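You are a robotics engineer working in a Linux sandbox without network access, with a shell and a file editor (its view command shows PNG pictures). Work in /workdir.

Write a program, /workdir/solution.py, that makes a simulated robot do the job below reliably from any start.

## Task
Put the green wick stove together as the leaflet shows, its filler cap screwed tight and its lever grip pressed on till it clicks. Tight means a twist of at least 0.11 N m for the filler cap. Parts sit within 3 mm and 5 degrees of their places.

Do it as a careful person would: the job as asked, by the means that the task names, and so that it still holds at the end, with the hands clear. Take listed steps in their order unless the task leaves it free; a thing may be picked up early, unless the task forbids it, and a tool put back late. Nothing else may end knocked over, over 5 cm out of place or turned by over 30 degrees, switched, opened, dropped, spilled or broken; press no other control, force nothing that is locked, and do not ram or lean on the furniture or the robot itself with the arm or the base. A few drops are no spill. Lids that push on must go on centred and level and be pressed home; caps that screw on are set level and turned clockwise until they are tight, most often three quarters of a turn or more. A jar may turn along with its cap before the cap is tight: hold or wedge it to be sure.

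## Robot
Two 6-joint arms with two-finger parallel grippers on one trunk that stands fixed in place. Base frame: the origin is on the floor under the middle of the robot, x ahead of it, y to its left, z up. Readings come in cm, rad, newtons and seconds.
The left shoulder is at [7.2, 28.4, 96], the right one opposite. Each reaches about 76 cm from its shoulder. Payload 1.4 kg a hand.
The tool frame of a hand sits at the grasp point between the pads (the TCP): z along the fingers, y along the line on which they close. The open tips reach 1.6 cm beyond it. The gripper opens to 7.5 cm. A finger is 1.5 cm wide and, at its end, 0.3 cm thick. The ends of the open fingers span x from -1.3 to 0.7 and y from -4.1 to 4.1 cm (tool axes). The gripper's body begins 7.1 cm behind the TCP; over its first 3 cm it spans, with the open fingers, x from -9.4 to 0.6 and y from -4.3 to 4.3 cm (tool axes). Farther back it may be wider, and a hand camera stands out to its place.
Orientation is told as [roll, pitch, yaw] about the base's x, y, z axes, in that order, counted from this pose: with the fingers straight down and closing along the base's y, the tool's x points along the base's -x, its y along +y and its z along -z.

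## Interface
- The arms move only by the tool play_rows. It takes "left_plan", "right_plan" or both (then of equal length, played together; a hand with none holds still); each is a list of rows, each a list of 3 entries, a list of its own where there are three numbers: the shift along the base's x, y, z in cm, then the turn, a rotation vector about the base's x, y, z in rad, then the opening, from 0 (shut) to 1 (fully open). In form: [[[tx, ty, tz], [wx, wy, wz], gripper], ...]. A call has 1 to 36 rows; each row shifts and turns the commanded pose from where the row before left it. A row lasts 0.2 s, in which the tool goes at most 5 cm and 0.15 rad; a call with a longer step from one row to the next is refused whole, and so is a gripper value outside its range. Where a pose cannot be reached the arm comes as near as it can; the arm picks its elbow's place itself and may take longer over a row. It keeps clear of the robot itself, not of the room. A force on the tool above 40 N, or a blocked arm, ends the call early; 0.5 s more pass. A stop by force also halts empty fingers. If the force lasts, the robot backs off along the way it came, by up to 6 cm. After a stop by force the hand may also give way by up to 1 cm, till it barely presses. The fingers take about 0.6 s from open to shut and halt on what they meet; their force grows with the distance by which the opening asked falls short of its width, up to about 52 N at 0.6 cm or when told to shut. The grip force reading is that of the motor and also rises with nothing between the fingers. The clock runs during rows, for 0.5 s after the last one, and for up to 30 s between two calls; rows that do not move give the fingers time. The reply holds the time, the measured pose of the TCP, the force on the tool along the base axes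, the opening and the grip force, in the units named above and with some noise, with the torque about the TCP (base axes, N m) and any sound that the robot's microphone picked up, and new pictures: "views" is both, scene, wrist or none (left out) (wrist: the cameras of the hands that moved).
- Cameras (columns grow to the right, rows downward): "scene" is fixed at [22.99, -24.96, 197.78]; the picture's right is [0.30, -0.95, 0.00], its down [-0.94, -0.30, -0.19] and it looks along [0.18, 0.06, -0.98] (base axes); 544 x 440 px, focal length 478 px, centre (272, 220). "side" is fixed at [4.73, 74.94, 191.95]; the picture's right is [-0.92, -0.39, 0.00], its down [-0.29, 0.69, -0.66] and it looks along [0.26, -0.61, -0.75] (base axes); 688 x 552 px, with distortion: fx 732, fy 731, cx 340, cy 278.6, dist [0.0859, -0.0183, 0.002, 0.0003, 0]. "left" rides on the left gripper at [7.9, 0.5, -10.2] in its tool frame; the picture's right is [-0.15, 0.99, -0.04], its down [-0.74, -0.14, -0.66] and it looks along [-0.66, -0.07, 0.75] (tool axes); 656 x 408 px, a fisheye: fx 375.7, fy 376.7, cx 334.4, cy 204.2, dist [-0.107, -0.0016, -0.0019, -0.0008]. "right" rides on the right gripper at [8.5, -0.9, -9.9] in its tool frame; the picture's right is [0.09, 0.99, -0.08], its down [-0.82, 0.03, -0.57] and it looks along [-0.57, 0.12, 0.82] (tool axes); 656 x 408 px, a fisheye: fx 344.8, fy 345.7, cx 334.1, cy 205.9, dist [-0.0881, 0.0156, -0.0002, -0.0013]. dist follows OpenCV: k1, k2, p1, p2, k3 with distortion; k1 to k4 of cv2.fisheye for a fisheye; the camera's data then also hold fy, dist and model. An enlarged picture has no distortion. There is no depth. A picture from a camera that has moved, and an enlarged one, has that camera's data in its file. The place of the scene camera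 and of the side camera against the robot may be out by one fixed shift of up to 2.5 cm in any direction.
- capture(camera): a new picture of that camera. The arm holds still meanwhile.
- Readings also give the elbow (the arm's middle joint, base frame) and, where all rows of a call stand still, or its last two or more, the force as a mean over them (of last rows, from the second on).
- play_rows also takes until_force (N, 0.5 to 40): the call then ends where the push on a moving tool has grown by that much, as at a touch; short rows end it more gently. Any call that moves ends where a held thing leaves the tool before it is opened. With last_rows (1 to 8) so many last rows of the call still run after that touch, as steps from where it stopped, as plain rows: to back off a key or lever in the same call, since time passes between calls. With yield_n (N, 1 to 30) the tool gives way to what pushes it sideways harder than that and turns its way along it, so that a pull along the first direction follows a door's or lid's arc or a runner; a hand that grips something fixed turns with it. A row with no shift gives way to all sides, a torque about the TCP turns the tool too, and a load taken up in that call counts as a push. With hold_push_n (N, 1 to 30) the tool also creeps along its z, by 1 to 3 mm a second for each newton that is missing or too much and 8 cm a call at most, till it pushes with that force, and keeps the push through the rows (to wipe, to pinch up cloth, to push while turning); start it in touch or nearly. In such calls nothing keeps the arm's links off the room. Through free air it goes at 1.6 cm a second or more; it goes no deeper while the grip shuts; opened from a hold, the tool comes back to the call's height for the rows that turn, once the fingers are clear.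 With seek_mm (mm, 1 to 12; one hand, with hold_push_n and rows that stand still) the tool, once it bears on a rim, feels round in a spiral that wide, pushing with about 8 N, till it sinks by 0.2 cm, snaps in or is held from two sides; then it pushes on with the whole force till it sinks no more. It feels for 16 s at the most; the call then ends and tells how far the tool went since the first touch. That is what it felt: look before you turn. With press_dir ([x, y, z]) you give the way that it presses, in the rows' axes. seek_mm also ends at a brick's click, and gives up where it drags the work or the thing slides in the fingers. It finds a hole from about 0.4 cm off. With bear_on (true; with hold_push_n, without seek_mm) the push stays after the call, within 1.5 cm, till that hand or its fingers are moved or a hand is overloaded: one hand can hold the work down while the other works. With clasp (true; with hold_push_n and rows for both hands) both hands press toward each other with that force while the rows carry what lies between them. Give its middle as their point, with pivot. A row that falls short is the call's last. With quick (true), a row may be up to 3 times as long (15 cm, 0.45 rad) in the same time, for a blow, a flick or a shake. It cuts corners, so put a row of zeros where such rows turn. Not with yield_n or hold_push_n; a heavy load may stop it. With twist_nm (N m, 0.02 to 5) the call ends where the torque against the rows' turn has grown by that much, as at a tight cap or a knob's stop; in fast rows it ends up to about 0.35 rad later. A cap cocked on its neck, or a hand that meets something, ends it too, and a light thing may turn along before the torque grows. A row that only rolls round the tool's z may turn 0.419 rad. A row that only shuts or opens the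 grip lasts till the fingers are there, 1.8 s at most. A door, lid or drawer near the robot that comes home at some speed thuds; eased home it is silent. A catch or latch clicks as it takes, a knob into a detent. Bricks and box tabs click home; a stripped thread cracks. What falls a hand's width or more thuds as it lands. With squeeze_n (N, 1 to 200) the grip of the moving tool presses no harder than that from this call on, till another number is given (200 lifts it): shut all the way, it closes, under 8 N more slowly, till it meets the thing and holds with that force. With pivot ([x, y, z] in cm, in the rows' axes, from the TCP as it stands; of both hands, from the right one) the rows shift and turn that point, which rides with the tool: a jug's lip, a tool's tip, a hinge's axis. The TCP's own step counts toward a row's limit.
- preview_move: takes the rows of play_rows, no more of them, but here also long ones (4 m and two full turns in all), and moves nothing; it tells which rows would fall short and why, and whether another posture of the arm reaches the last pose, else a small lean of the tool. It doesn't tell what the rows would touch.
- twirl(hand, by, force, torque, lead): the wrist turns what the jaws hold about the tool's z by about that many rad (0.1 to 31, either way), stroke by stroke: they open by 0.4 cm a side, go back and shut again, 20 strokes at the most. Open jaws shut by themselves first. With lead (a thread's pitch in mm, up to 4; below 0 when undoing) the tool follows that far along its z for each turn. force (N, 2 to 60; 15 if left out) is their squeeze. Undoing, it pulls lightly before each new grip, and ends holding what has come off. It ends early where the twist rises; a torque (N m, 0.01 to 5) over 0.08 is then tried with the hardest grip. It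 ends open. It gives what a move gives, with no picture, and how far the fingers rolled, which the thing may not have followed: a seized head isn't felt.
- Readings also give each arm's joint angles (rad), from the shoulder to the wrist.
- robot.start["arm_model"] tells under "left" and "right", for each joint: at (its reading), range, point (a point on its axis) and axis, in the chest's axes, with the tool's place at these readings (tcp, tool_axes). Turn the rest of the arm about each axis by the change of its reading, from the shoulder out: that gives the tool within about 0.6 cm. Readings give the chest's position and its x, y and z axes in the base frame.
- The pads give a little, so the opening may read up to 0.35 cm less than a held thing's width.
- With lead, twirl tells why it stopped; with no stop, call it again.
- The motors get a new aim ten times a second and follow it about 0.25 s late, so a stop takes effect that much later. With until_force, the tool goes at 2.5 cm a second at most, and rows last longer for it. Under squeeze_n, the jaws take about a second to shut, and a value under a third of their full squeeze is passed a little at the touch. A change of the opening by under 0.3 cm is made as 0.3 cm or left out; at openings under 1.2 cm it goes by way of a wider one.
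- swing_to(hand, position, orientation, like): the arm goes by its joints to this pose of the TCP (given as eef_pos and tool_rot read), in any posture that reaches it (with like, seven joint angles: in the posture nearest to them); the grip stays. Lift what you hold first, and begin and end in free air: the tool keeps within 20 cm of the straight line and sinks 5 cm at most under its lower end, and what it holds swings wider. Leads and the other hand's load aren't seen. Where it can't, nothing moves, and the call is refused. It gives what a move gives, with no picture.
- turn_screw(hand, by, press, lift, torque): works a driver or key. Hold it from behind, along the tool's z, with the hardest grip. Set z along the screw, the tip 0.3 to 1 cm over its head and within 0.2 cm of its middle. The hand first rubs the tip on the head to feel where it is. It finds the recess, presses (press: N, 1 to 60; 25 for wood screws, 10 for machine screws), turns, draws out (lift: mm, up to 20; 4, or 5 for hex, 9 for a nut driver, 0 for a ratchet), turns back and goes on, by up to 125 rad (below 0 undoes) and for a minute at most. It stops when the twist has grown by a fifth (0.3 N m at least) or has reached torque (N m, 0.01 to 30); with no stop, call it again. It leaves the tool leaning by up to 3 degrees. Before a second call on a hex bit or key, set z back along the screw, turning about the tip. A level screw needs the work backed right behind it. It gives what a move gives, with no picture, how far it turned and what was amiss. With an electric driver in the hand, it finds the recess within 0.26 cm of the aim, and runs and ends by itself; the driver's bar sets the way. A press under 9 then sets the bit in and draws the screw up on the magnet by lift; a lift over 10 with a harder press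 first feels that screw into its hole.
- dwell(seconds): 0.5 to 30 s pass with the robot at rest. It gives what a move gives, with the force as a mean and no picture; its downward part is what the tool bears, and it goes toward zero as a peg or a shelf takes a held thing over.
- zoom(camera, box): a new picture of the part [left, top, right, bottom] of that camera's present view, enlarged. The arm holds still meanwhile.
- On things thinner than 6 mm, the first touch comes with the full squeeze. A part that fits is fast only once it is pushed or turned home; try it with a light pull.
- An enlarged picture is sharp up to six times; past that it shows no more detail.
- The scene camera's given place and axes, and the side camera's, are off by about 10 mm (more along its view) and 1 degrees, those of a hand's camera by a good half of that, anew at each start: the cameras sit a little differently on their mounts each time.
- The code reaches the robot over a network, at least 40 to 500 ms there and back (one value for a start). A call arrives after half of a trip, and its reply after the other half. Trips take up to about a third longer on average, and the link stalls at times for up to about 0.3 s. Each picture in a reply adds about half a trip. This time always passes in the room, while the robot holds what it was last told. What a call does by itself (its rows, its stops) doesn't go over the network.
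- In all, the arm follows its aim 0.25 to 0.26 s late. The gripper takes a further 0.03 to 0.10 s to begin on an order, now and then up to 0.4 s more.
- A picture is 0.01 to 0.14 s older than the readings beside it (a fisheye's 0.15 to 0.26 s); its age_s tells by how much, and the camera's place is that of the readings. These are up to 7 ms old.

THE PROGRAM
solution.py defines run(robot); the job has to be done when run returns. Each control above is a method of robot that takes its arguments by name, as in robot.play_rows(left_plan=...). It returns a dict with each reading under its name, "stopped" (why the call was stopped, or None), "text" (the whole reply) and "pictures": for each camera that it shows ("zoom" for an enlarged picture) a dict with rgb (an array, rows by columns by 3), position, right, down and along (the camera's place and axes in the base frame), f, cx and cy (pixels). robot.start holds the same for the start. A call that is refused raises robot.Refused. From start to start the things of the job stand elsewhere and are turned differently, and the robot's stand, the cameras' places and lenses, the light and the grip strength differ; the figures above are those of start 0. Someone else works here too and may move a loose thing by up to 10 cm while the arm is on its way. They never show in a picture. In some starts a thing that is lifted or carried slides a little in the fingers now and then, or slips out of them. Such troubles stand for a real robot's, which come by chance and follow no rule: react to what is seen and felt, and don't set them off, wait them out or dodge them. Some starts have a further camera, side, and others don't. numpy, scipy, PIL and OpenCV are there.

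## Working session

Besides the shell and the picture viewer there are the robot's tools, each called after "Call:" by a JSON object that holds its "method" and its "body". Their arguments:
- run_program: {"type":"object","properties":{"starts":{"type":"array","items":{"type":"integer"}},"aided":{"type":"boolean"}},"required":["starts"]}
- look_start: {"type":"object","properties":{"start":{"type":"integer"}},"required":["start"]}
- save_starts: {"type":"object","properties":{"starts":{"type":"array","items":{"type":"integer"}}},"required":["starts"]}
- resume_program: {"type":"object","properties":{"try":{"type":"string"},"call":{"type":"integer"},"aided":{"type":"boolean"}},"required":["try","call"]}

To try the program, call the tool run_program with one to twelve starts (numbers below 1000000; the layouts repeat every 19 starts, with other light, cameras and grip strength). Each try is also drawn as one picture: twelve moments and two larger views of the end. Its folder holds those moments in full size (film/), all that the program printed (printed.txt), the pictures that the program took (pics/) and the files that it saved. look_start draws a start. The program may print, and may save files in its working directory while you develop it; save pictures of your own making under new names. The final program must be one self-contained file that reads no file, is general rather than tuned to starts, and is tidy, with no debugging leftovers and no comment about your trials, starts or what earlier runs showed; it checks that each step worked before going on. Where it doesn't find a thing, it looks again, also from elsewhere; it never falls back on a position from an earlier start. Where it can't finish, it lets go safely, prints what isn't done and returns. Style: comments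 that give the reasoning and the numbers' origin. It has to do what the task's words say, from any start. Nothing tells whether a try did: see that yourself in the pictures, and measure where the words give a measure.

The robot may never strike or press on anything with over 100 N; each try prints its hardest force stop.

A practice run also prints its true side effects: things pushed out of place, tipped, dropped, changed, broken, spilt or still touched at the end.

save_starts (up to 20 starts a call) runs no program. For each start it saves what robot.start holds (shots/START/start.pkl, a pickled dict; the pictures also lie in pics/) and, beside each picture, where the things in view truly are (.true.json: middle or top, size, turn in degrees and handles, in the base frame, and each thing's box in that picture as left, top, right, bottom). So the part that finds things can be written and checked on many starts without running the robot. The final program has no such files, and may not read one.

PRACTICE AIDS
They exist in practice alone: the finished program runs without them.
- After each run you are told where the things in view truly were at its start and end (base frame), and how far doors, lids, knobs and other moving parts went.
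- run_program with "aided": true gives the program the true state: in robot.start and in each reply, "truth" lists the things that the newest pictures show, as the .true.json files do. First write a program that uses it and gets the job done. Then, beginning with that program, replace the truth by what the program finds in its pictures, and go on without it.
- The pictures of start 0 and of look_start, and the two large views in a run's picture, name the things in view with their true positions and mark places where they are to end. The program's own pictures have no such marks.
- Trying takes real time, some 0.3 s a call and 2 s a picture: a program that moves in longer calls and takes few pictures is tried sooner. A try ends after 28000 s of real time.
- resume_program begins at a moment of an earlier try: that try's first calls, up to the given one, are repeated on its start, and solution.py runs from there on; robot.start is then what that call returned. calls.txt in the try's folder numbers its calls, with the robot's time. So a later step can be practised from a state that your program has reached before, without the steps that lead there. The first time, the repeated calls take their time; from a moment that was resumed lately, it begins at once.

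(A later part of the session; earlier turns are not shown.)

```bash
cd /workdir && cat src/a_geom.py src/b_shape.py src/c_belief.py
```

```text
import functools
import itertools

import cv2
import numpy as np
from scipy.sparse.csgraph import dijkstra
from scipy.spatial import ConvexHull
from scipy.spatial.distance import cdist
from scipy.spatial.transform import Rotation

# ---------------------------------------------------------------------------
# Poses: 4 x 4 matrices, lengths in cm
# ---------------------------------------------------------------------------

UP = np.array([0.0, 0.0, 1.0])
DEG = np.pi / 180


def unit(v):
    v = np.asarray(v, float)
    return v / (np.linalg.norm(v, axis=-1, keepdims=True) + 1e-12)


def norm(v):
    return np.linalg.norm(v, axis=-1)


def wrap(angle, period=2 * np.pi):
    return (angle + period / 2) % period - period / 2


def rot(vector):
    return Rotation.from_rotvec(vector).as_matrix()


def rotvec(matrix):
    return Rotation.from_matrix(matrix[..., :3, :3]).as_rotvec()


def pose(place=(0, 0, 0), axes=np.eye(3)):
    place, axes = np.asarray(place, float), np.asarray(axes, float)
    T = np.zeros(np.broadcast_shapes(place.shape[:-1], axes.shape[:-2]) + (4, 4))
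    T[..., :3, :3], T[..., :3, 3], T[..., 3, 3] = axes, place, 1
    return T


def upright(place, yaw=0.0):
    return pose(place, about(2, yaw))


def yaw_of(T):
    return np.arctan2(T[1, 0] - T[0, 1], T[0, 0] + T[1, 1])


def inv(T):
    back = np.swapaxes(T[..., :3, :3], -1, -2)
    return pose(-(back @ T[..., :3, 3:])[..., 0], back)


def apply(T, points):
    points = np.asarray(points, float)
    shift = T[..., :3, 3] if points.ndim == 1 else T[..., None, :3, 3]
    return points @ np.swapaxes(T[..., :3, :3], -1, -2) + shift


def shifted(T, by):
    return pose(T[..., :3, 3] + by, T[..., :3, :3])


def nudge(T, step):
    """T shifted by step[:3] and turned about its own origin by step[3:] (outer axes)."""
    return pose(T[..., :3, 3] + step[..., :3], rot(step[..., 3:]) @ T[..., :3, :3])


def between(A, B):
    """The step that nudges A onto B."""
    turn = B[..., :3, :3] @ np.swapaxes(A[..., :3, :3], -1, -2)
    return np.concatenate([B[..., :3, 3] - A[..., :3, 3], rotvec(turn)], -1)


def swing(a, b):
    """The shortest rotation that takes direction a to direction b."""
    a, b = unit(a), unit(b)
    axis = np.cross(a, b)
    return rot(unit(axis) * np.arctan2(norm(axis), a @ b))


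def polar(radius, angle, z=0.0):
    return np.stack(np.broadcast_arrays(radius * np.cos(angle), radius * np.sin(angle), z), -1)


def circle(radius, count, z=0.0, first=0.0):
    return polar(radius, first + np.arange(count) * 2 * np.pi / count, z)


def bearing(vector):
    return np.arctan2(vector[..., 1], vector[..., 0])


def about(axis, angle):
    """Rotation matrices about one of the coordinate axes (0, 1, 2)."""
    i, j = (axis + 1) % 3, (axis + 2) % 3
    R = np.zeros(np.shape(angle) + (3, 3))
    R[..., axis, axis] = 1
    R[..., i, i] = R[..., j, j] = np.cos(angle)
    R[..., j, i], R[..., i, j] = np.sin(angle), -np.sin(angle)
    return R
from a_geom import *

# ---------------------------------------------------------------------------
# Shapes: turned profiles and convex blocks, with their edges as a camera sees them
# ---------------------------------------------------------------------------

# Typical colours of upward faces. They only tell which way an edge's contrast should go.
WOOD, OAK, GREEN, PALE_GREEN = (205, 195, 150), (190, 140, 78), (54, 112, 72), (80, 140, 100)
IRON, BLACK, STEEL, TIN = (92, 87, 76), (36, 36, 33), (190, 186, 180), (165, 153, 112)
BRASS, RED, COTTON, PAPER = (200, 160, 35), (215, 55, 40), (255, 250, 225), (240, 235, 215)


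def shade(colour, upward):
    """The room is lit from above, so walls and undersides look darker than tops."""
    return np.multiply.outer(0.62 + 0.38 * np.asarray(upward), colour)


def tone(rgb):
    """Logarithmic brightness: differences in it don't depend on exposure or colour cast."""
    return np.log(np.asarray(rgb, np.float32) + np.float32(25))


def lathe(profile, colour, at=(0, 0), colours=None, blind=()):
    """A body turned about a vertical axis through `at`. The (radius, height) profile runs
    outward along the bottom and up the outside. `colours` overrides single bands of it, and
    the corners listed in `blind` give no usable edge."""
    return dict(profile=np.array(profile, float), colour=colour, at=np.array(at[:2], float),
                colours=colours or {}, blind=blind)


def block(corners, colour, edges=True):
    """A convex body."""
    corners = np.array(corners, float)
    hull = ConvexHull(corners)
    planes = hull.equations[np.unique(hull.equations.round(4), axis=0, return_index=True)[1]]
    lines = []
    for i, neighbours in enumerate(hull.neighbors if edges else []):
        for j in neighbours[neighbours > i]:
            a, b = hull.equations[i, :3], hull.equations[j, :3]
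            if a @ b < 0.9995:
                ends = np.intersect1d(hull.simplices[i], hull.simplices[j])
                lines.append((corners[ends[0]], corners[ends[1]], unit(a + b)))
    return dict(corners=corners, planes=planes, lines=lines, colour=colour)


def box(xs, ys, zs, colour, edges=True):
    return block(list(itertools.product(xs, ys, zs)), colour, edges)


class Shape:
    def __init__(self, *bodies):
        self.bodies = bodies
        self.blocks = [b for b in bodies if "planes" in b]
        self.lines = [line for b in self.blocks for line in b["lines"]]
        bands, tints, rings, extent = [], [], [], [b["corners"] for b in self.blocks]
        for body in (b for b in bodies if "profile" in b):
            profile, at = body["profile"], body["at"]
            normals = unit(np.diff(profile, axis=0)[:, ::-1] * [1, -1])
            for i, normal in enumerate(normals):
                bands.append(np.r_[at, profile[i], profile[i + 1]])
                tint = shade(body["colours"].get(i, body["colour"]), normal[1])
                tints.append(tint * (0.55 if normal[0] < -0.5 else 1))
            for i, corner in enumerate(profile):
                if corner[0] > 0 and i not in body["blind"]:
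                    rings.append(np.r_[at, corner, unit(normals[max(i - 1, 0):i + 1].sum(0))])
                extent.append(circle(corner[0], 8, corner[1]) + [*at, 0])
        self.bands = np.array(bands).reshape(-1, 6)
        self.tints = np.array(tints).reshape(-1, 3)
        self.rings = np.array(rings).reshape(-1, 6)
        self.extent = np.concatenate(extent)
        self.middle = (self.extent.min(0) + self.extent.max(0)) / 2
        self.radius = norm(self.extent - self.middle).max()

    def edges(self, eye, gap):
        """Points about `gap` apart on all creases and outlines: place, tangent, way out."""
        found = []
        for x, y, r, z, out_r, out_z in self.rings:
            count = int(np.clip(2 * np.pi * r / gap, 14, 90))
            angle = np.arange(count) * 2 * np.pi / count
            found.append((polar(r, angle, z) + [x, y, 0], polar(1, angle + np.pi / 2),
                          polar(out_r, angle, out_z)))
        lines = list(self.lines)
        for x, y, r0, z0, r1, z1 in self.bands[self.bands[:, 5] > self.bands[:, 3] + 0.1]:
            out_r, out_z = unit([z1 - z0, r0 - r1])
            away = np.hypot(eye[0] - x, eye[1] - y) + 1e-9
            cosine = (r0 * out_r + (z0 - eye[2]) * out_z) / (out_r * away)
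            for side in (-1, 1) if abs(cosine) < 1 else ():
                angle = np.arctan2(eye[1] - y, eye[0] - x) + side * np.arccos(cosine)
                c, s = np.cos(angle), np.sin(angle)
                lines.append(np.array([[x + r0 * c, y + r0 * s, z0], [x + r1 * c, y + r1 * s, z1],
                                       [out_r * c, out_r * s, out_z]]))
        for a, b, out in lines:
            count = int(np.clip(norm(b - a) / gap, 2, 40))
            part = (np.arange(count)[:, None] + 0.5) / count
            found.append((a + part * (b - a), unit(b - a) + 0 * part, out + 0 * part))
        return [np.concatenate(column) for column in zip(*found)]

    def cast(self, eye, rays):
        """For each ray from the eye: the multiple of it at which it hits, and the colour there."""
        depth, tint = np.full(len(rays), np.inf), np.zeros((len(rays), 3))
        near = np.flatnonzero(norm(np.cross(unit(rays), self.middle - eye)) < self.radius * 1.09)
        if not len(near):
            return depth, tint
        rays = rays[near]
        hits, tints = [], []
        with np.errstate(all="ignore"):
            if len(self.bands):
                x, y, r0, z0, r1, z1 = self.bands.T
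                dx, dy, dz = (rays[:, i, None] + 1e-7 for i in range(3))
                # With u running from 0 to 1 across a band, the ray is at t0 + u * t1.
                t0, t1 = (z0 - eye[2]) / dz, (z1 - z0) / dz
                px, py = eye[0] - x + t0 * dx, eye[1] - y + t0 * dy
                a = t1 * t1 * (dx * dx + dy * dy) - (r1 - r0) ** 2
                b = t1 * (px * dx + py * dy) - r0 * (r1 - r0)
                root = np.sqrt(b * b - a * (px * px + py * py - r0 * r0))
                best = np.full(a.shape, np.inf)
                for u in ((-b - root) / a, (-b + root) / a):
                    t = t0 + u * t1
                    best = np.where((u >= 0) & (u <= 1) & (t > 0) & (t < best), t, best)
                hits.append(best.min(1))
                tints.append(self.tints[best.argmin(1)])
            for body in self.blocks:
                normals = body["planes"][:, :3]
                slope = rays @ normals.T
                t = -(normals @ eye + body["planes"][:, 3]) / slope
                entry = np.where(slope < 0, t, -np.inf)
                first, last = entry.max(1), np.where(slope >= 0, t, np.inf).min(1)
                hits.append(np.where((first < last) & (first > 0), first, np.inf))
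                tints.append(shade(body["colour"], normals[entry.argmax(1), 2]))
        winner = np.argmin(hits, 0), np.arange(len(near))
        depth[near], tint[near] = np.array(hits)[winner], np.array(tints)[winner]
        return depth, tint

    def distance(self, points):
        """How far points are from the surface (below zero only inside a block)."""
        x, y, r0, z0, r1, z1 = self.bands.T
        r = np.hypot(points[:, 0, None] - x, points[:, 1, None] - y) - r0
        z, dr, dz = points[:, 2, None] - z0, r1 - r0, z1 - z0
        u = np.clip((r * dr + z * dz) / (dr * dr + dz * dz), 0, 1)
        nearest = np.sqrt(np.min((r - u * dr) ** 2 + (z - u * dz) ** 2, 1, initial=np.inf))
        for planes in (body["planes"] for body in self.blocks):
            nearest = np.minimum(nearest, np.max(points @ planes[:, :3].T + planes[:, 3], 1))
        return nearest

    def skin(self, gap):
        """Points about `gap` apart on the turned surfaces and along the blocks' edges."""
        def spaced(a, b):
            return np.linspace(a, b, int(norm(np.subtract(b, a)) / gap) + 2)

        circles = {(x, y, *place) for x, y, r0, z0, r1, z1 in self.bands
                   for place in spaced((r0, z0), (r1, z1))}
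        return np.concatenate([circle(r, int(2 * np.pi * r / gap) + 3, z) + [x, y, 0]
                               for x, y, r, z in sorted(circles)]
                              + [spaced(a, b) for a, b, _ in self.lines])


class Thing:
    """A shape at a pose and a scale."""

    def __init__(self, name, shape, T, scale=1.0):
        self.name, self.shape, self.T, self.scale = name, shape, T, scale

    def at(self, points):
        return apply(self.T, np.asarray(points, float) * self.scale)

    def own(self, points):
        return apply(inv(self.T), points) / self.scale

    @property
    def middle(self):
        return self.at(self.shape.middle)

    @property
    def radius(self):
        return self.shape.radius * self.scale

    def placed(self, T):
        return Thing(self.name, self.shape, T, self.scale)

    def nudged(self, step):
        """Shifted by step[:3], turned by step[3:6] and scaled up by step[6]."""
        return Thing(self.name, self.shape, nudge(self.T, step[:6]), self.scale + step[6])

    def cast(self, eye, rays):
        return self.shape.cast(self.own(eye), rays @ self.T[:3, :3] / self.scale)

    def distance(self, points):
        return self.shape.distance(self.own(points)) * self.scale

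    def bounds(self):
        corners, bulge = self.at(self.shape.extent), 0.08 * self.radius
        return corners.min(0) - bulge, corners.max(0) + bulge


class Balls:
    """A rough stand-in for the robot's own links, which hide things and are in the way."""

    def __init__(self, centres, radii):
        self.centres, self.radii = centres, radii

    def cast(self, eye, rays):
        along = unit(rays) @ (self.centres - eye).T
        inside = self.radii ** 2 + along ** 2 - norm(self.centres - eye) ** 2
        entry = along - np.sqrt(np.abs(inside))
        depth = np.where((inside > 0) & (entry > 0), entry, np.inf).min(1) / norm(rays)
        return depth, np.tile(np.array(IRON, float), (len(rays), 1))

    def distance(self, points):
        return np.min(cdist(points, self.centres) - self.radii, 1)

    def bounds(self):
        return self.centres.min(0) - self.radii.max(), self.centres.max(0) + self.radii.max()


def cast(things, eye, rays):
    """The nearest hit among several things; a ray that misses them all sees the table."""
    depth, tint = np.full(len(rays), np.inf), np.tile(np.array(WOOD, float), (len(rays), 1))
    for thing in things:
        hit, colour = thing.cast(eye, rays)
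        nearer = hit < depth
        depth[nearer], tint[nearer] = hit[nearer], colour[nearer]
    return depth, tint


def clearance(things, centres, radii, enough):
    """The free space round each set of balls (the last axis but one), up to `enough`."""
    flat = centres.reshape(-1, 3)
    radii = np.broadcast_to(radii, centres.shape[:-1]).ravel()
    free = np.full(len(flat), float(enough))
    for thing in things:
        low, high = thing.bounds()
        near = np.flatnonzero(np.maximum(low - flat, flat - high).max(1) - radii < enough)
        free[near] = np.minimum(free[near], thing.distance(flat[near]) - radii[near])
    return free.reshape(centres.shape[:-1]).min(-1)
from b_shape import *

# ---------------------------------------------------------------------------
# What is known, and how well: one Kalman filter over all poses and calibrations
# ---------------------------------------------------------------------------


class Belief:
    """A Gaussian over unknowns that come in slots of six numbers."""

    SLOTS = 42  # 24 things, 2 fixed cameras, 4 for each arm, the table, the scale and spares

    def __init__(self):
        self.x = np.zeros(6 * self.SLOTS)
        self.P = np.zeros((len(self.x), len(self.x)))
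        self.used = 0

    def take(self, doubt):
        slot = slice(self.used, self.used + 6)
        self.used += 6
        self.P[slot, slot] = doubt
        return slot

    def fade(self, slot, keep, doubt):
        """Keep that share of what is known of a slot, and fill up with fresh doubt."""
        self.x[slot] *= keep
        self.P[slot] *= keep
        self.P[:, slot] *= keep
        self.P[slot, slot] += (1 - keep ** 2) * doubt


def spread(cm, rad, centre=(0, 0, 0)):
    """The covariance of a pose that may be shifted by `cm` and turned by `rad` (one number, or
    one for each axis) about a centre that is given from its origin."""
    lever = np.eye(6)
    lever[:3, 3:] = np.cross(centre, np.eye(3)).T
    root = lever * np.r_[np.broadcast_to(cm, 3), np.broadcast_to(rad, 3)]
    return root @ root.T


def turning(axes, centre):
    """Twists (motion of the world's origin, rotation) of turns about axes through a centre."""
    return np.concatenate([np.cross(centre, axes), axes], -1).T


class Frame:
    """A pose on a parent frame: a first guess, nudged by one slot of the belief."""

    def __init__(self, belief, parent, guess, doubt):
        self.belief, self.parent, self.guess = belief, parent, guess
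        self.slot = belief.take(doubt)

    @property
    def local(self):
        return nudge(self.guess, self.belief.x[self.slot])

    @property
    def T(self):
        return self.local if self.parent is None else self.parent.T @ self.local

    def twists(self):
        """How the pose moves with each number of the belief."""
        if self.parent is None:
            J, outer = np.zeros((6, len(self.belief.x))), np.eye(4)
        else:
            J, outer = self.parent.twists(), self.parent.T
        J[:3, self.slot][:, :3] = outer[:3, :3]
        J[:, self.slot][:, 3:] = turning(outer[:3, :3].T, (outer @ self.local)[:3, 3])
        return J

    def put(self, parent, T, doubt):
        """Start afresh from the pose T in the room, as a child of another frame."""
        self.parent, self.guess = parent, inv(parent.T) @ T
        self.belief.fade(self.slot, 0, doubt)

    def loosen(self, doubt):
        self.guess = self.local
        self.belief.x[self.slot] = 0
        self.belief.P[self.slot, self.slot] += doubt
```

```bash
cd /workdir && cat src/d_view.py src/e_kin.py src/f_parts.py src/g_arm.py
```

```text
from c_belief import *

# ---------------------------------------------------------------------------
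# Pictures, and fitting shapes to the edges in them
# ---------------------------------------------------------------------------


class View:
    """An enlarged picture (they have no distortion) with its camera's pose T."""

    def __init__(self, name, picture, T):
        self.name, self.rgb, self.T = name, picture["rgb"], T
        self.f = picture["f"]
        # The camera's data count from the picture's corner, OpenCV from the first pixel's middle.
        self.centre = np.array([picture["cx"], picture["cy"]]) - 0.5
        self.size = np.array(self.rgb.shape[1::-1])
        self.blurred = {}

    def project(self, points):
        local = (points - self.T[:3, 3]) @ self.T[:3, :3]
        return self.f * local[..., :2] / np.maximum(local[..., 2:], 1e-3) + self.centre

    def rays(self, pixels):
        flat = (np.asarray(pixels, float) - self.centre) / self.f
        return np.concatenate([flat, np.ones(flat.shape[:-1] + (1,))], -1) @ self.T[:3, :3].T

    def detail(self, place):
        """Pixels to the cm at that place."""
        return self.f / norm(place - self.T[:3, 3])

    def inside(self, pixels, margin=3):
        return np.all((pixels > margin) & (pixels < self.size - 1 - margin), -1)

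    def colours(self, pixels, blur):
        level = round(2 * np.log2(blur))
        if level not in self.blurred:
            self.blurred[level] = cv2.GaussianBlur(np.float32(self.rgb), (0, 0), 2 ** (level / 2))
        return cv2.remap(self.blurred[level], np.float32(pixels), None, cv2.INTER_LINEAR,
                         borderMode=cv2.BORDER_REPLICATE)


class Outline:
    """The edges of a thing that a view should show, with the contrast to expect between the
    places `width` pixels to either side of each."""

    def __init__(self, view, thing, others, width=1.0, most=600):
        self.view, self.thing, self.width = view, thing, width
        eye, axes, scene = view.T[:3, 3], thing.T[:3, :3], [thing, *others]
        edges = thing.shape.edges(thing.own(eye), 6 / view.detail(thing.middle))
        own, along, out = edges
        use = np.flatnonzero(view.inside(view.project(thing.at(own))))
        self.share = len(use) / len(own)
        own, along, out = (column[thinned(use, 2 * most)] for column in edges)
        points = thing.at(own)
        seen = cast(scene, eye, points + 0.015 * out @ axes.T - eye)[0] > 1
        self.share *= seen.sum() / max(len(seen), 1)
        own, along, out, points = own[seen], along[seen], out[seen], points[seen]
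        pixels = view.project(points)
        across = unit(view.project(points + 0.01 * along @ axes.T) - pixels)[:, ::-1] * [1, -1]
        sides = np.concatenate([pixels - width * across, pixels + width * across])
        before, after = np.split(tone(cast(scene, eye, view.rays(sides))[1]), 2)
        use = thinned(np.flatnonzero(norm(after - before) > 0.08), most)
        self.own, self.out, self.across = own[use], out[use], across[use]
        self.contrast = (after - before)[use]

    def __len__(self):
        return len(self.own)

    def slopes(self):
        """Pixels by which each point moves across its edge with the eight numbers of a step:
        shift, turn, scale, and a swelling that stands for blur and for errors of the shape."""
        points = self.thing.at(self.own)[:, None]
        lever = points - self.thing.T[:3, 3]
        motions = np.concatenate([np.eye(3) + 0 * lever, np.cross(np.eye(3), lever),
                                  lever / self.thing.scale,
                                  self.out[:, None] @ self.thing.T[:3, :3].T], 1)
        flow = (self.view.project(points + 1e-4 * motions) - self.view.project(points)) / 1e-4
        return np.einsum("nki,ni->nk", flow, self.across)

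    def strength(self, before, after, rows=slice(None)):
        """From 0 to 1: how well the colours on two sides of a place suit each edge."""
        step, expected = tone(after) - tone(before), self.contrast[rows]
        size = np.sqrt(np.einsum("...i,...i", step, step)) + 1e-6
        agreement = np.einsum("nki,ni->nk", step, np.float32(unit(expected))) / size
        # A weak expected contrast may be reversed by shadows and reflections; a strong one not.
        floor = np.clip(1.0 - norm(expected) / 0.9, 0.0, 0.6)
        return size / (size + 0.15) * np.clip(2 * agreement, floor[:, None], 1)

    def search(self, reach):
        """The best edge within `reach` pixels of each point: its offset and its strength."""
        pixels = self.view.project(self.thing.at(self.own))
        stride = max(0.5, reach / 12)
        offsets = np.arange(-14, 15) * stride
        colours = self.view.colours(pixels[:, None] + offsets[:, None] * self.across[:, None],
                                    0.7 if reach < 10 else 1.4)
        slope = norm(colours[:, 2:] - colours[:, :-2])
        strength = self.strength(colours[:, :-4], colours[:, 4:])
        left, middle, right = slope[:, :-2], slope[:, 1:-1], slope[:, 2:]
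        offsets = offsets[2:-2]
        strength *= (middle >= left) & (middle > right) & (np.abs(offsets) <= reach)
        best = np.arange(len(pixels)), np.argmax(strength * np.exp(-(offsets / reach) ** 2), 1)
        fraction = (right - left)[best] / (2 * (2 * middle - left - right)[best] + 1e-6)
        return offsets[best[1]] + np.clip(fraction, -0.5, 0.5) * stride, strength[best]

    def scores(self, poses, most):
        """The mean strength of so many of the edges, for each of many trial poses."""
        rows = thinned(np.arange(len(self)), most)
        pixels = self.view.project(apply(poses, self.own[rows] * self.thing.scale)).swapaxes(0, 1)
        aside = self.across[rows, None] * self.width
        before, after = (self.view.colours(pixels + k * aside, self.width / 2) for k in (-1, 1))
        return np.mean(self.strength(before, after, rows) * self.view.inside(pixels, 0), 0)


def thinned(items, most):
    return items[np.linspace(0, len(items) - 1, min(len(items), most)).astype(int)]


def rough_steps(view, thing, others, doubt):
    """First guesses for a fit: try poses scattered as the doubt allows, then ever closer round
    the best of them. The wider the doubt, the more guesses there are to ask for."""
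    variances, axes = np.linalg.eigh(doubt)
    root, random = axes * np.sqrt(np.maximum(variances, 0)), np.random.default_rng(0)
    pixels = np.sqrt(np.mean(norm(Outline(view, thing, others, most=100).slopes() @ root) ** 2))
    for _ in range(int(np.clip(pixels / 6, pixels > 2, 5))):
        best = np.zeros((12, 8))
        for size in 1.3 / 2.5 ** np.arange(5):
            outline = Outline(view, thing.nudged(root @ best[0]), others,
                              np.clip(size * pixels / 7, 1.5, 10), most=120)
            if size * pixels < 2 or len(outline) < 8:
                break
            trials = np.r_[best, np.repeat(best, 100, 0) + random.normal(0, size, (1200, 8))]
            scores = outline.scores(nudge(thing.T, (trials @ root.T)[:, :6]), 120)
            best = trials[np.argsort(0.001 * norm(trials) ** 2 - scores)[:12]]
        yield root @ best[0]


class Fit:
    """A thing drawn onto the edges of one view, from a first step and within a prior doubt.
    The picture's own cost of a step s is s @ information @ s - 2 * pull @ s."""

    def __init__(self, view, thing, others, doubt, step, reaches):
        self.support = self.count = 0
        # Edges are found to half a pixel; shapes are true to about 0.15 mm.
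        variance = 0.5 ** 2 + (0.015 * view.detail(thing.middle)) ** 2
        for turn, reach in enumerate(reaches):
            if turn in (0, len(reaches) - 2):
                outline = Outline(view, thing.nudged(step), others)
                if len(outline) < 10:
                    return
            offsets, strength = outline.search(reach)
            J = outline.slopes()
            offsets = offsets + J[:, :7] @ step[:7]
            for _ in range(4):
                weight = strength * (strength > 0.25)
                weight = weight / (1 + ((offsets - J @ step) / (0.4 * reach)) ** 2) ** 2
                # Neighbouring points err alike: all of them count as 25 at the most.
                weight *= min(0.5, 25 / (weight.sum() + 1e-9)) / variance
                self.information, self.pull = (J.T * weight) @ J, (J.T * weight) @ offsets
                step = self.best_step(doubt)
            outline.thing = thing.nudged(step)
        self.step, self.thing, self.outline = step, outline.thing, outline
        self.count, self.support = len(outline), np.mean(outline.search(2.0)[1] > 0.33)

    def best_step(self, doubt):
        return doubt @ np.linalg.solve(self.information @ doubt + np.eye(8), self.pull)

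    def surprise(self, doubt):
        """Twice the negative log likelihood of the picture under a doubt, less a constant."""
        return (np.linalg.slogdet(self.information @ doubt + np.eye(8))[1]
                - self.pull @ self.best_step(doubt))
from d_view import *

# ---------------------------------------------------------------------------
# The arm's geometry
# ---------------------------------------------------------------------------

FINGERS_DOWN = np.diag([-1.0, 1.0, -1.0])


def hand_axes(yaw, tilt):
    """Jaws closing level; the fingers are raised by `tilt` from straight down toward `yaw`."""
    return about(2, yaw) @ about(1, -np.asarray(tilt)) @ FINGERS_DOWN


class Linkage:
    """Joints: turntable, shoulder, elbow, wrist pitch, wrist yaw, roll. Both arms are counted
    like the right one (the left one's readings are mirrored), with a straight wrist yaw at 0."""

    def __init__(self, start, side):
        model = start["arm_model"][side]
        used = [0, 1, 3, 4, 5, 6]  # the model's third joint is a dummy
        at, limits, point, axis = (np.array(model[key], float)[used]
                                   for key in ("at", "range", "point", "axis"))
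        wrist = point[4] + axis[4] * (axis[4] @ (point[5] - point[4]))
        chest = pose(start["chest position"], np.transpose(start["chest axes"]))
        self.foot = chest @ pose([*point[0, :2], point[1, 2]])
        self.shoulder = norm((point[1] - point[0])[:2])
        upper, fore = point[2] - point[1], point[3] - point[2]
        self.lengths = np.array([norm(upper), norm(fore), norm(wrist - point[3])])
        self.crook = at[2] - np.arccos(unit(upper) @ unit(fore))
        self.tool = np.array(model["tool_axes"]) @ (model["tcp"] - wrist)
        self.limits = limits - np.array([0, 0, 0, 0, np.pi / 2, 0])[:, None]

    def chain(self, q):
        """The tool's pose, and a point on and the direction of each joint's axis."""
        table = about(2, q[..., 0])
        out, across = table[..., 0], table[..., 1]
        leans = np.cumsum(q[..., 1:4], -1) - [0, self.crook, 0]
        points = [0 * out, self.shoulder * out]
        for i, length in enumerate(self.lengths):
            lean = leans[..., i, None]
            points.append(points[-1] + length * (np.sin(lean) * out + np.cos(lean) * UP))
        wrist = table @ about(1, leans[..., 2])
        R = wrist @ about(0, q[..., 4]) @ about(2, q[..., 5])
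        axes = [table[..., 2], across, across, across, wrist[..., 0], R[..., 2]]
        return (pose(points[-1] + R @ self.tool, R), np.stack(points + points[-1:], -2),
                np.stack(axes, -2))

    def forward(self, q):
        return self.chain(q)[0]

    def inverse(self, T):
        """The elbow-up joint angles for tool poses; a straight elbow where they are too far."""
        R = T[..., :3, :3]
        wrist = T[..., :3, 3] - R @ self.tool
        q0 = np.arctan2(wrist[..., 1], wrist[..., 0])
        R = about(2, -q0) @ R
        lean = np.arctan2(R[..., 0, 2], R[..., 2, 2]) % (2 * np.pi)
        upper, fore, last = self.lengths
        out = norm(wrist[..., :2]) - self.shoulder - last * np.sin(lean)
        high = wrist[..., 2] - last * np.cos(lean)
        cosine = (out ** 2 + high ** 2 - upper ** 2 - fore ** 2) / (2 * upper * fore)
        bend = np.arccos(np.clip(cosine, -1, 1))
        q1 = np.arctan2(out, high) - np.arctan2(fore * np.sin(bend), upper + fore * np.cos(bend))
        q2 = bend + self.crook
        return np.stack([q0, q1, q2, lean - q1 - q2, -np.arcsin(np.clip(R[..., 1, 2], -1, 1)),
                         np.arctan2(R[..., 1, 0], R[..., 1, 1])], -1)

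    def leeway(self, q):
        """Radians left to the nearest joint limit. An elbow within 0.2 rad of straight counts
        as one too, since the arm can't correct its reach there."""
        room = np.minimum(q - self.limits[:, 0], self.limits[:, 1] - q).min(-1)
        return np.minimum(room, q[..., 2] - self.crook - 0.2)

    def sag(self, q):
        """How far the links hang below their motors. The masses (kg) are rough; the give per
        N m and the slack were fitted to hand-camera fixes on the tank."""
        T, points, axes = self.chain(q)
        ends = np.concatenate([points[..., 1:, :], apply(T, [[-4.4, 0, -4.6]])], -2)
        mass = np.array([0, 1.5, 1.0, 0.47, 0.4, 0.6])[:, None]
        beyond = np.triu(np.ones((6, 6)))
        lever = beyond @ (mass * (points + ends) / 2) - beyond @ mass * points
        torque = np.sum(axes * np.cross(lever, -0.0981 * UP), -1)
        return DEG * (torque * [0, 0.04, 0, 0.4, 0.2, 0]
                      + np.tanh(torque / 0.05) * [0, 0, 0, 0.06, 0.11, 0])
from e_kin import *

# ---------------------------------------------------------------------------
# The stove's parts and what else stands about. The sizes were measured in close-up pictures and
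# hold for a tank 24 cm across; one common scale for them all is found at each start. Every
# origin is the middle of the underside, and the tank's x points along its lever.
# ---------------------------------------------------------------------------

TUBES = circle(3.8, 8, 0.5, 22.5 * DEG)  # where the wicks' feet end up
SOCKETS = circle(9.5, 3, 5.5, 30 * DEG)  # and the posts'
NECK, PIN = np.array([0, 9.6, 8.8]), np.array([14.2, 0, 8.2])  # their tops
PLATE = 9.42  # the floor of the burner plate
RACK_HOLES = {
    "long rack": [(x, y, 0.6) for x in (-5.4, -1.8, 1.8, 5.4) for y in (-2.0, 2.0)],
    "short rack": [(x, 0, 0.6) for x in (-4.5, 0, 4.5)],
}


def rod(radius, length, colour):
    return Shape(lathe([(0, 0), (radius - 0.16, 0), (radius, 0.3), (radius, length - 0.3),
                        (radius - 0.16, length), (0, length)], colour))


def sleeve(inner, outer, height, colour, rim):
    return Shape(lathe([(inner, 0), (outer, 0), (outer, height), (inner, height), (inner, 0)],
                       colour, colours={2: rim}, blind=(0, 4)))


def fin(angle):
    side = [(7.0, 0), (10.4, 0), (10.4, 2.75), (4.0, 2.75), (4.0, 2.0)]
    return block([about(2, angle) @ [r, y, z] for r, z in side for y in (-0.28, 0.28)], BLACK)


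def rack(name, length, width):
    return Shape(box((-length / 2, length / 2), (-width / 2, width / 2), (0, 4.5), OAK),
                 *[lathe([(0.75, 4.501), (0, 4.502)], (110, 70, 40), at) for at in RACK_HOLES[name]])


def leaflet():
    """A card that leans back by 30 degrees, with the three darkest of its pictures."""
    lean = about(1, 30 * DEG)
    pictures = [circle(size, 12)[:, ::-1] * [1, 1, squat] + [0, y, z] for y, z, size, squat in
                ((14.8, 21.3, 3.9, 0.74), (-5.0, 4.2, 2.9, 1.15), (-15.2, 4.4, 3.4, 1.0))]
    card = np.array(list(itertools.product([0], (-20.8, 20.8), (0, 29.4))))
    return Shape(block(np.r_[card, card + [0.1, 0, 0]] @ lean.T, PAPER),
                 *[block(np.r_[p, p - [0.02, 0, 0]] @ lean.T, GREEN) for p in pictures])


SHAPES = {
    "tank": Shape(
        lathe([(11.935, 0), (11.935, 4.72), (11.29, 5.49), (0, 5.49)], GREEN, blind=(0,)),
        lathe([(0, 9.0), (6.69, 9.0), (6.69, 10.2), (6.43, 10.2), (6.43, PLATE), (0, PLATE)],
              IRON, colours={1: BLACK, 3: BLACK}),
        lathe([(0.955, 5.49), (0.955, 8.8), (0.79, 8.8), (0, 8.8)], BRASS, NECK, {2: IRON}),
        lathe([(0.35, 6.8), (0.35, 8.0), (0.25, 8.2), (0, 8.2)], STEEL, PIN, blind=(1,)),
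        box((3, 15.2), (-0.85, 0.85), (6.5, 6.8), STEEL),
        *[lathe([(0.75, PLATE), (0.75, 10.2), (0.6, 10.2), (0.6, 9.43), (0, 9.43)], IRON, at,
                {1: STEEL, 3: BLACK}, blind=(3,)) for at in TUBES],
        *[lathe([(0.75, 5.49), (0.75, 9.0)], IRON, at, blind=(0, 1)) for at in TUBES],
        *[lathe([(1.04, 5.49), (1.04, 8.5), (0.78, 8.5), (0.78, 5.5), (0, 5.5)], GREEN, at,
                {1: PALE_GREEN, 3: BLACK}, blind=(3,)) for at in SOCKETS]),
    "grip": Shape(lathe([(0, 0.01), (0.49, 0.01), (0.79, 0), (1.09, 2.4), (0.79, 2.8), (0, 2.8)],
                        RED, colours={0: BLACK})),
    "cap": Shape(lathe([(0, 0), (1.58, 0), (1.58, 1.9), (0, 1.9)], BRASS)),
    "wick": rod(0.45, 11.0, COTTON),
    "narrow sleeve": sleeve(2.7, 2.84, 8.0, TIN, COTTON),
    "spreader": Shape(lathe([(0, 0.8), (3.1, 0.8), (3.1, 1.04), (0.7, 1.24), (0.7, 2.64),
                             (0.5, 2.87), (0, 2.87)], IRON, colours={3: BLACK}),
                      lathe([(0, 0), (2.4, 0), (2.4, 0.8)], IRON, blind=(2,))),
    "wide sleeve": sleeve(4.78, 4.93, 9.0, TIN, COTTON),
    "shield": sleeve(5.95, 6.1, 10.0, GREEN, PALE_GREEN),
    "post": rod(0.59, 14.5, BLACK),
    "ring": Shape(lathe([(6.38, 1.4), (11.02, 1.4), (11.02, 2.9), (10.76, 2.9), (10.76, 1.8),
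                         (6.38, 1.8), (6.38, 1.4)], GREEN, colours={2: PALE_GREEN}, blind=(6,)),
                  *[lathe([(0.59, 1.8), (0, 1.9)], STEEL, at) for at in SOCKETS],
                  *[lathe([(0, 0), (1.05, 0), (1.05, 1.4)], GREEN, at, blind=(2,))
                    for at in SOCKETS]),
    "stand": Shape(lathe([(7.0, 0), (8.1, 0), (8.1, 0.6), (7.0, 0.6), (7.0, 0)], BLACK,
                         blind=(4,)), *[fin((45 + 90 * k) * DEG) for k in range(4)]),
    "long rack": rack("long rack", 14.5, 7.5),
    "short rack": rack("short rack", 13.5, 6.0),
    "leaflet": leaflet(),
}
# How often a shape repeats in a full turn about its z; the others are round.
SYMMETRY = {"tank": 1, "leaflet": 1, "long rack": 2, "short rack": 2, "ring": 3, "stand": 4}
from f_parts import *

# ---------------------------------------------------------------------------
# An arm: where it truly is, and how to get it somewhere
# ---------------------------------------------------------------------------

FULL_GAP = 7.5
# Sections through a finger, from pictures of it: z, x from and to, y from and to its inner face.
FINGER = np.array([(-5.8, -8.85, 0.56, 0.4, 2.7), (-3.8, -4.39, 0.55, 0.24, 1.9),
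                   (-1.16, -1.94, 0.53, 0.08, 0.79), (1.55, -0.57, 0.55, 0.0, 0.3)])


class Trouble(Exception):
    """A step didn't work out."""


@functools.lru_cache(64)
def hand_shape(gap):
    pieces = [block([(x, side * (gap / 2 + y), section[0]) for section in pair
                     for x in section[1:3] for y in section[3:]], BLACK)
              for side in (-1, 1) for pair in zip(FINGER, FINGER[1:])]
    half = max(4.5, gap / 2 + 2.9)
    return Shape(*pieces, box((-9.4, 0.6), (-half, half), (-9.2, -5.8), BLACK, edges=False))


@functools.lru_cache(64)
def hand_balls(gap):
    """The hand as rows of x, y, z and radius: motor, camera and its stalk, body, fingers."""
    balls = [(-4.4, 0, z, 3.2) for z in (-11, -14, -17)] + [(9.6, 0, -12, 2.2), (8.4, 0, -10.5, 1.6)]
    balls += [(x, 0, -12.2, 1.2) for x in (0, 2, 4, 6)]
    half = max(3.2, gap / 2 + 1.6)
    balls += [(x, y, -7.7, 1.6) for x in np.linspace(-8, -0.8, 4) for y in np.linspace(-half, half, 4)]
    for z in (1.42, 0.9, 0.3, -0.4, -1.16, -2, -2.9, -3.8, -4.8, -5.8):
        x0, x1, y0, y1 = (np.interp(z, FINGER[:, 0], column) for column in FINGER.T[1:])
        r = (y1 - y0) / 2
        balls += [(x, side * (gap / 2 + y0 + r), z, r)
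                  for x in np.linspace(x0 + r, x1 - r, 3 if z > -4 else 4) for side in (-1, 1)]
    return np.array(balls)


def camera_pose(picture):
    axes = np.transpose([picture["right"], picture["down"], picture["along"]])
    return pose(picture["position"], rot(rotvec(axes)))


class Arm:
    """The readings come from the motors. The true tool pose T follows from them with the arm's
    foot, its joints' zeros and a little play in each joint, all unknowns of the belief."""

    PLAY = np.diag(np.square([0.0012, 0.001, 0.0012, 0.0022, 0.0022, 0.002]))  # scatter of fixes
    LASH = 0.0015  # rad by which the turntable trails its motor, which no weight takes up

    def __init__(self, world, side):
        start, belief = world.robot.start, world.belief
        self.world, self.side, self.belief = world, side, belief
        self.outward = 1 if side == "left" else -1
        self.linkage = Linkage(start, side)
        self.foot = Frame(belief, None, self.linkage.foot, spread(0.75, 0.012))
        self.zeros, self.play = belief.take(spread(0.03, 0.03)), belief.take(self.PLAY)
        self.held, self.lash, self.q = None, 0.0, None
        self.read(start)
        mount = inv(self.as_read(self.q)) @ camera_pose(start["pictures"][side])
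        self.camera = Frame(belief, self, mount, spread(0.5, 0.009))
        self.opening = FULL_GAP

    def read(self, reply):
        axes = Rotation.from_euler("xyz", reply[self.side + "_tool_rot"]).as_matrix()
        tool = pose(reply[self.side + "_eef_pos"], axes @ FINGERS_DOWN)
        q = self.linkage.inverse(inv(self.linkage.foot) @ tool)
        if self.q is not None:
            self.lash = np.clip(self.lash - (q[0] - self.q[0]), -self.LASH, self.LASH)
            self.belief.fade(self.play, np.exp(-0.003 - norm(q - self.q) / 0.8), self.PLAY)
        self.q, self.links = q, q + self.linkage.sag(q) + [self.lash, 0, 0, 0, 0, 0]
        self.gap = reply[self.side + "_finger_gap"]
        self.force = np.array(reply[self.side + "_ft_force"], float)
        self.moment = np.array(reply[self.side + "_moment"], float)

    def as_read(self, q):
        return self.linkage.foot @ self.linkage.forward(q)

    @property
    def angles(self):
        return self.links + self.belief.x[self.zeros] + self.belief.x[self.play]

    @property
    def T(self):
        return self.foot.T @ self.linkage.forward(self.angles)

    def twists(self):
        J, foot = self.foot.twists(), self.foot.T
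        _, points, axes = self.linkage.chain(self.angles)
        J[:, self.play] = J[:, self.zeros] = turning(axes @ foot[:3, :3].T, apply(foot, points))
        return J

    def joints(self, T):
        """The readings at which the tool truly is at T."""
        q = self.linkage.inverse(inv(self.foot.T) @ T) - (self.angles - self.links)
        return q - self.linkage.sag(q) - [self.lash, 0, 0, 0, 0, 0]

    def leeway(self, T):
        straight = self.linkage.inverse(inv(self.foot.T) @ T)[..., 2] - self.linkage.crook - 0.2
        return np.minimum(self.linkage.leeway(self.joints(T)), straight)

    def balls(self, q, on_tool):
        """Centres and radii for the links and for balls that ride on the tool, at readings q."""
        tool, points, _ = self.linkage.chain(q + self.angles - self.q)
        mix = np.maximum(0, 1 - np.abs(np.r_[np.linspace(1.4, 3, 9), 3.5][:, None] - np.arange(6)))
        centres = np.concatenate([mix @ points, apply(tool, on_tool[:, :3])], -2)
        return apply(self.foot.T, centres), np.r_[np.full(len(mix), 4.8), on_tool[:, 3]]

    def play_rows(self, steps, rest=1, **options):
        """Play steps (shift and turn) and some still rows; whether all of them ran."""
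        steps = np.concatenate([np.reshape(steps, (-1, 6)), np.zeros((rest, 6))]).tolist()
        rows = [[step[:3], step[3:], float(self.opening / FULL_GAP)] for step in steps]
        for first in range(0, len(rows), 36):
            plan = {self.side + "_plan": rows[first:first + 36]}
            reply = self.world.call("play_rows", **plan, **options)
            if reply["stopped"] or "out of reach" in reply["text"]:
                return False
        return True

    def follow(self, path, pace, **options):
        """Go through the readings in `path` at `pace` cm a row, easing in and out. Rows only
        tell changes, so the arm's droop below its command carries over."""
        path = np.concatenate([[self.q], np.reshape(path, (-1, 6))])
        fine = np.concatenate([np.linspace(a, b, 20) for a, b in zip(path, path[1:])])
        steps = between(self.as_read(fine[:-1]), self.as_read(fine[1:]))
        # 36 cm to the radian keeps a turn within its limit as long as a shift is.
        way = np.r_[0, np.cumsum(np.maximum(norm(steps[:, :3]), 36 * norm(steps[:, 3:])))]
        ease = [0.3, 0.6] if way[-1] > 2 * pace else []
        rows = np.cumsum([0] + ease + [1] * int(way[-1] / pace + 1 - 2 * sum(ease)) + ease[::-1])
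        stops = np.transpose([np.interp(rows / rows[-1] * way[-1], way, joint) for joint in fine.T])
        return self.play_rows(between(self.as_read(stops[:-1]), self.as_read(stops[1:])), **options)

    def slide(self, T, pace=1.5, **options):
        """Go in a straight line."""
        line = nudge(self.T, np.linspace(0, between(self.T, T), 6)[1:])
        return self.follow(self.joints(line), pace, **options)

    def settle(self, T, within, point=(0, 0, 0), tries=10):
        """Friction leaves the soft joints a little off their aim: correct until that point of
        the tool is within so many cm of where T puts it. Returns how far off it is."""
        for turn in range(tries + 1):
            miss = norm((apply(self.T, point) - apply(T, point)) * [1, 1, 0.5])
            miss = max(miss, 6 * norm(between(self.T, T)[3:]))
            if miss < within or turn == tries or not self.follow(self.joints(T), 2.0):
                return miss

    def set_gap(self, gap, **options):
        self.opening = float(np.clip(gap, 0, FULL_GAP))
        self.play_rows([], rest=2, **options)
```

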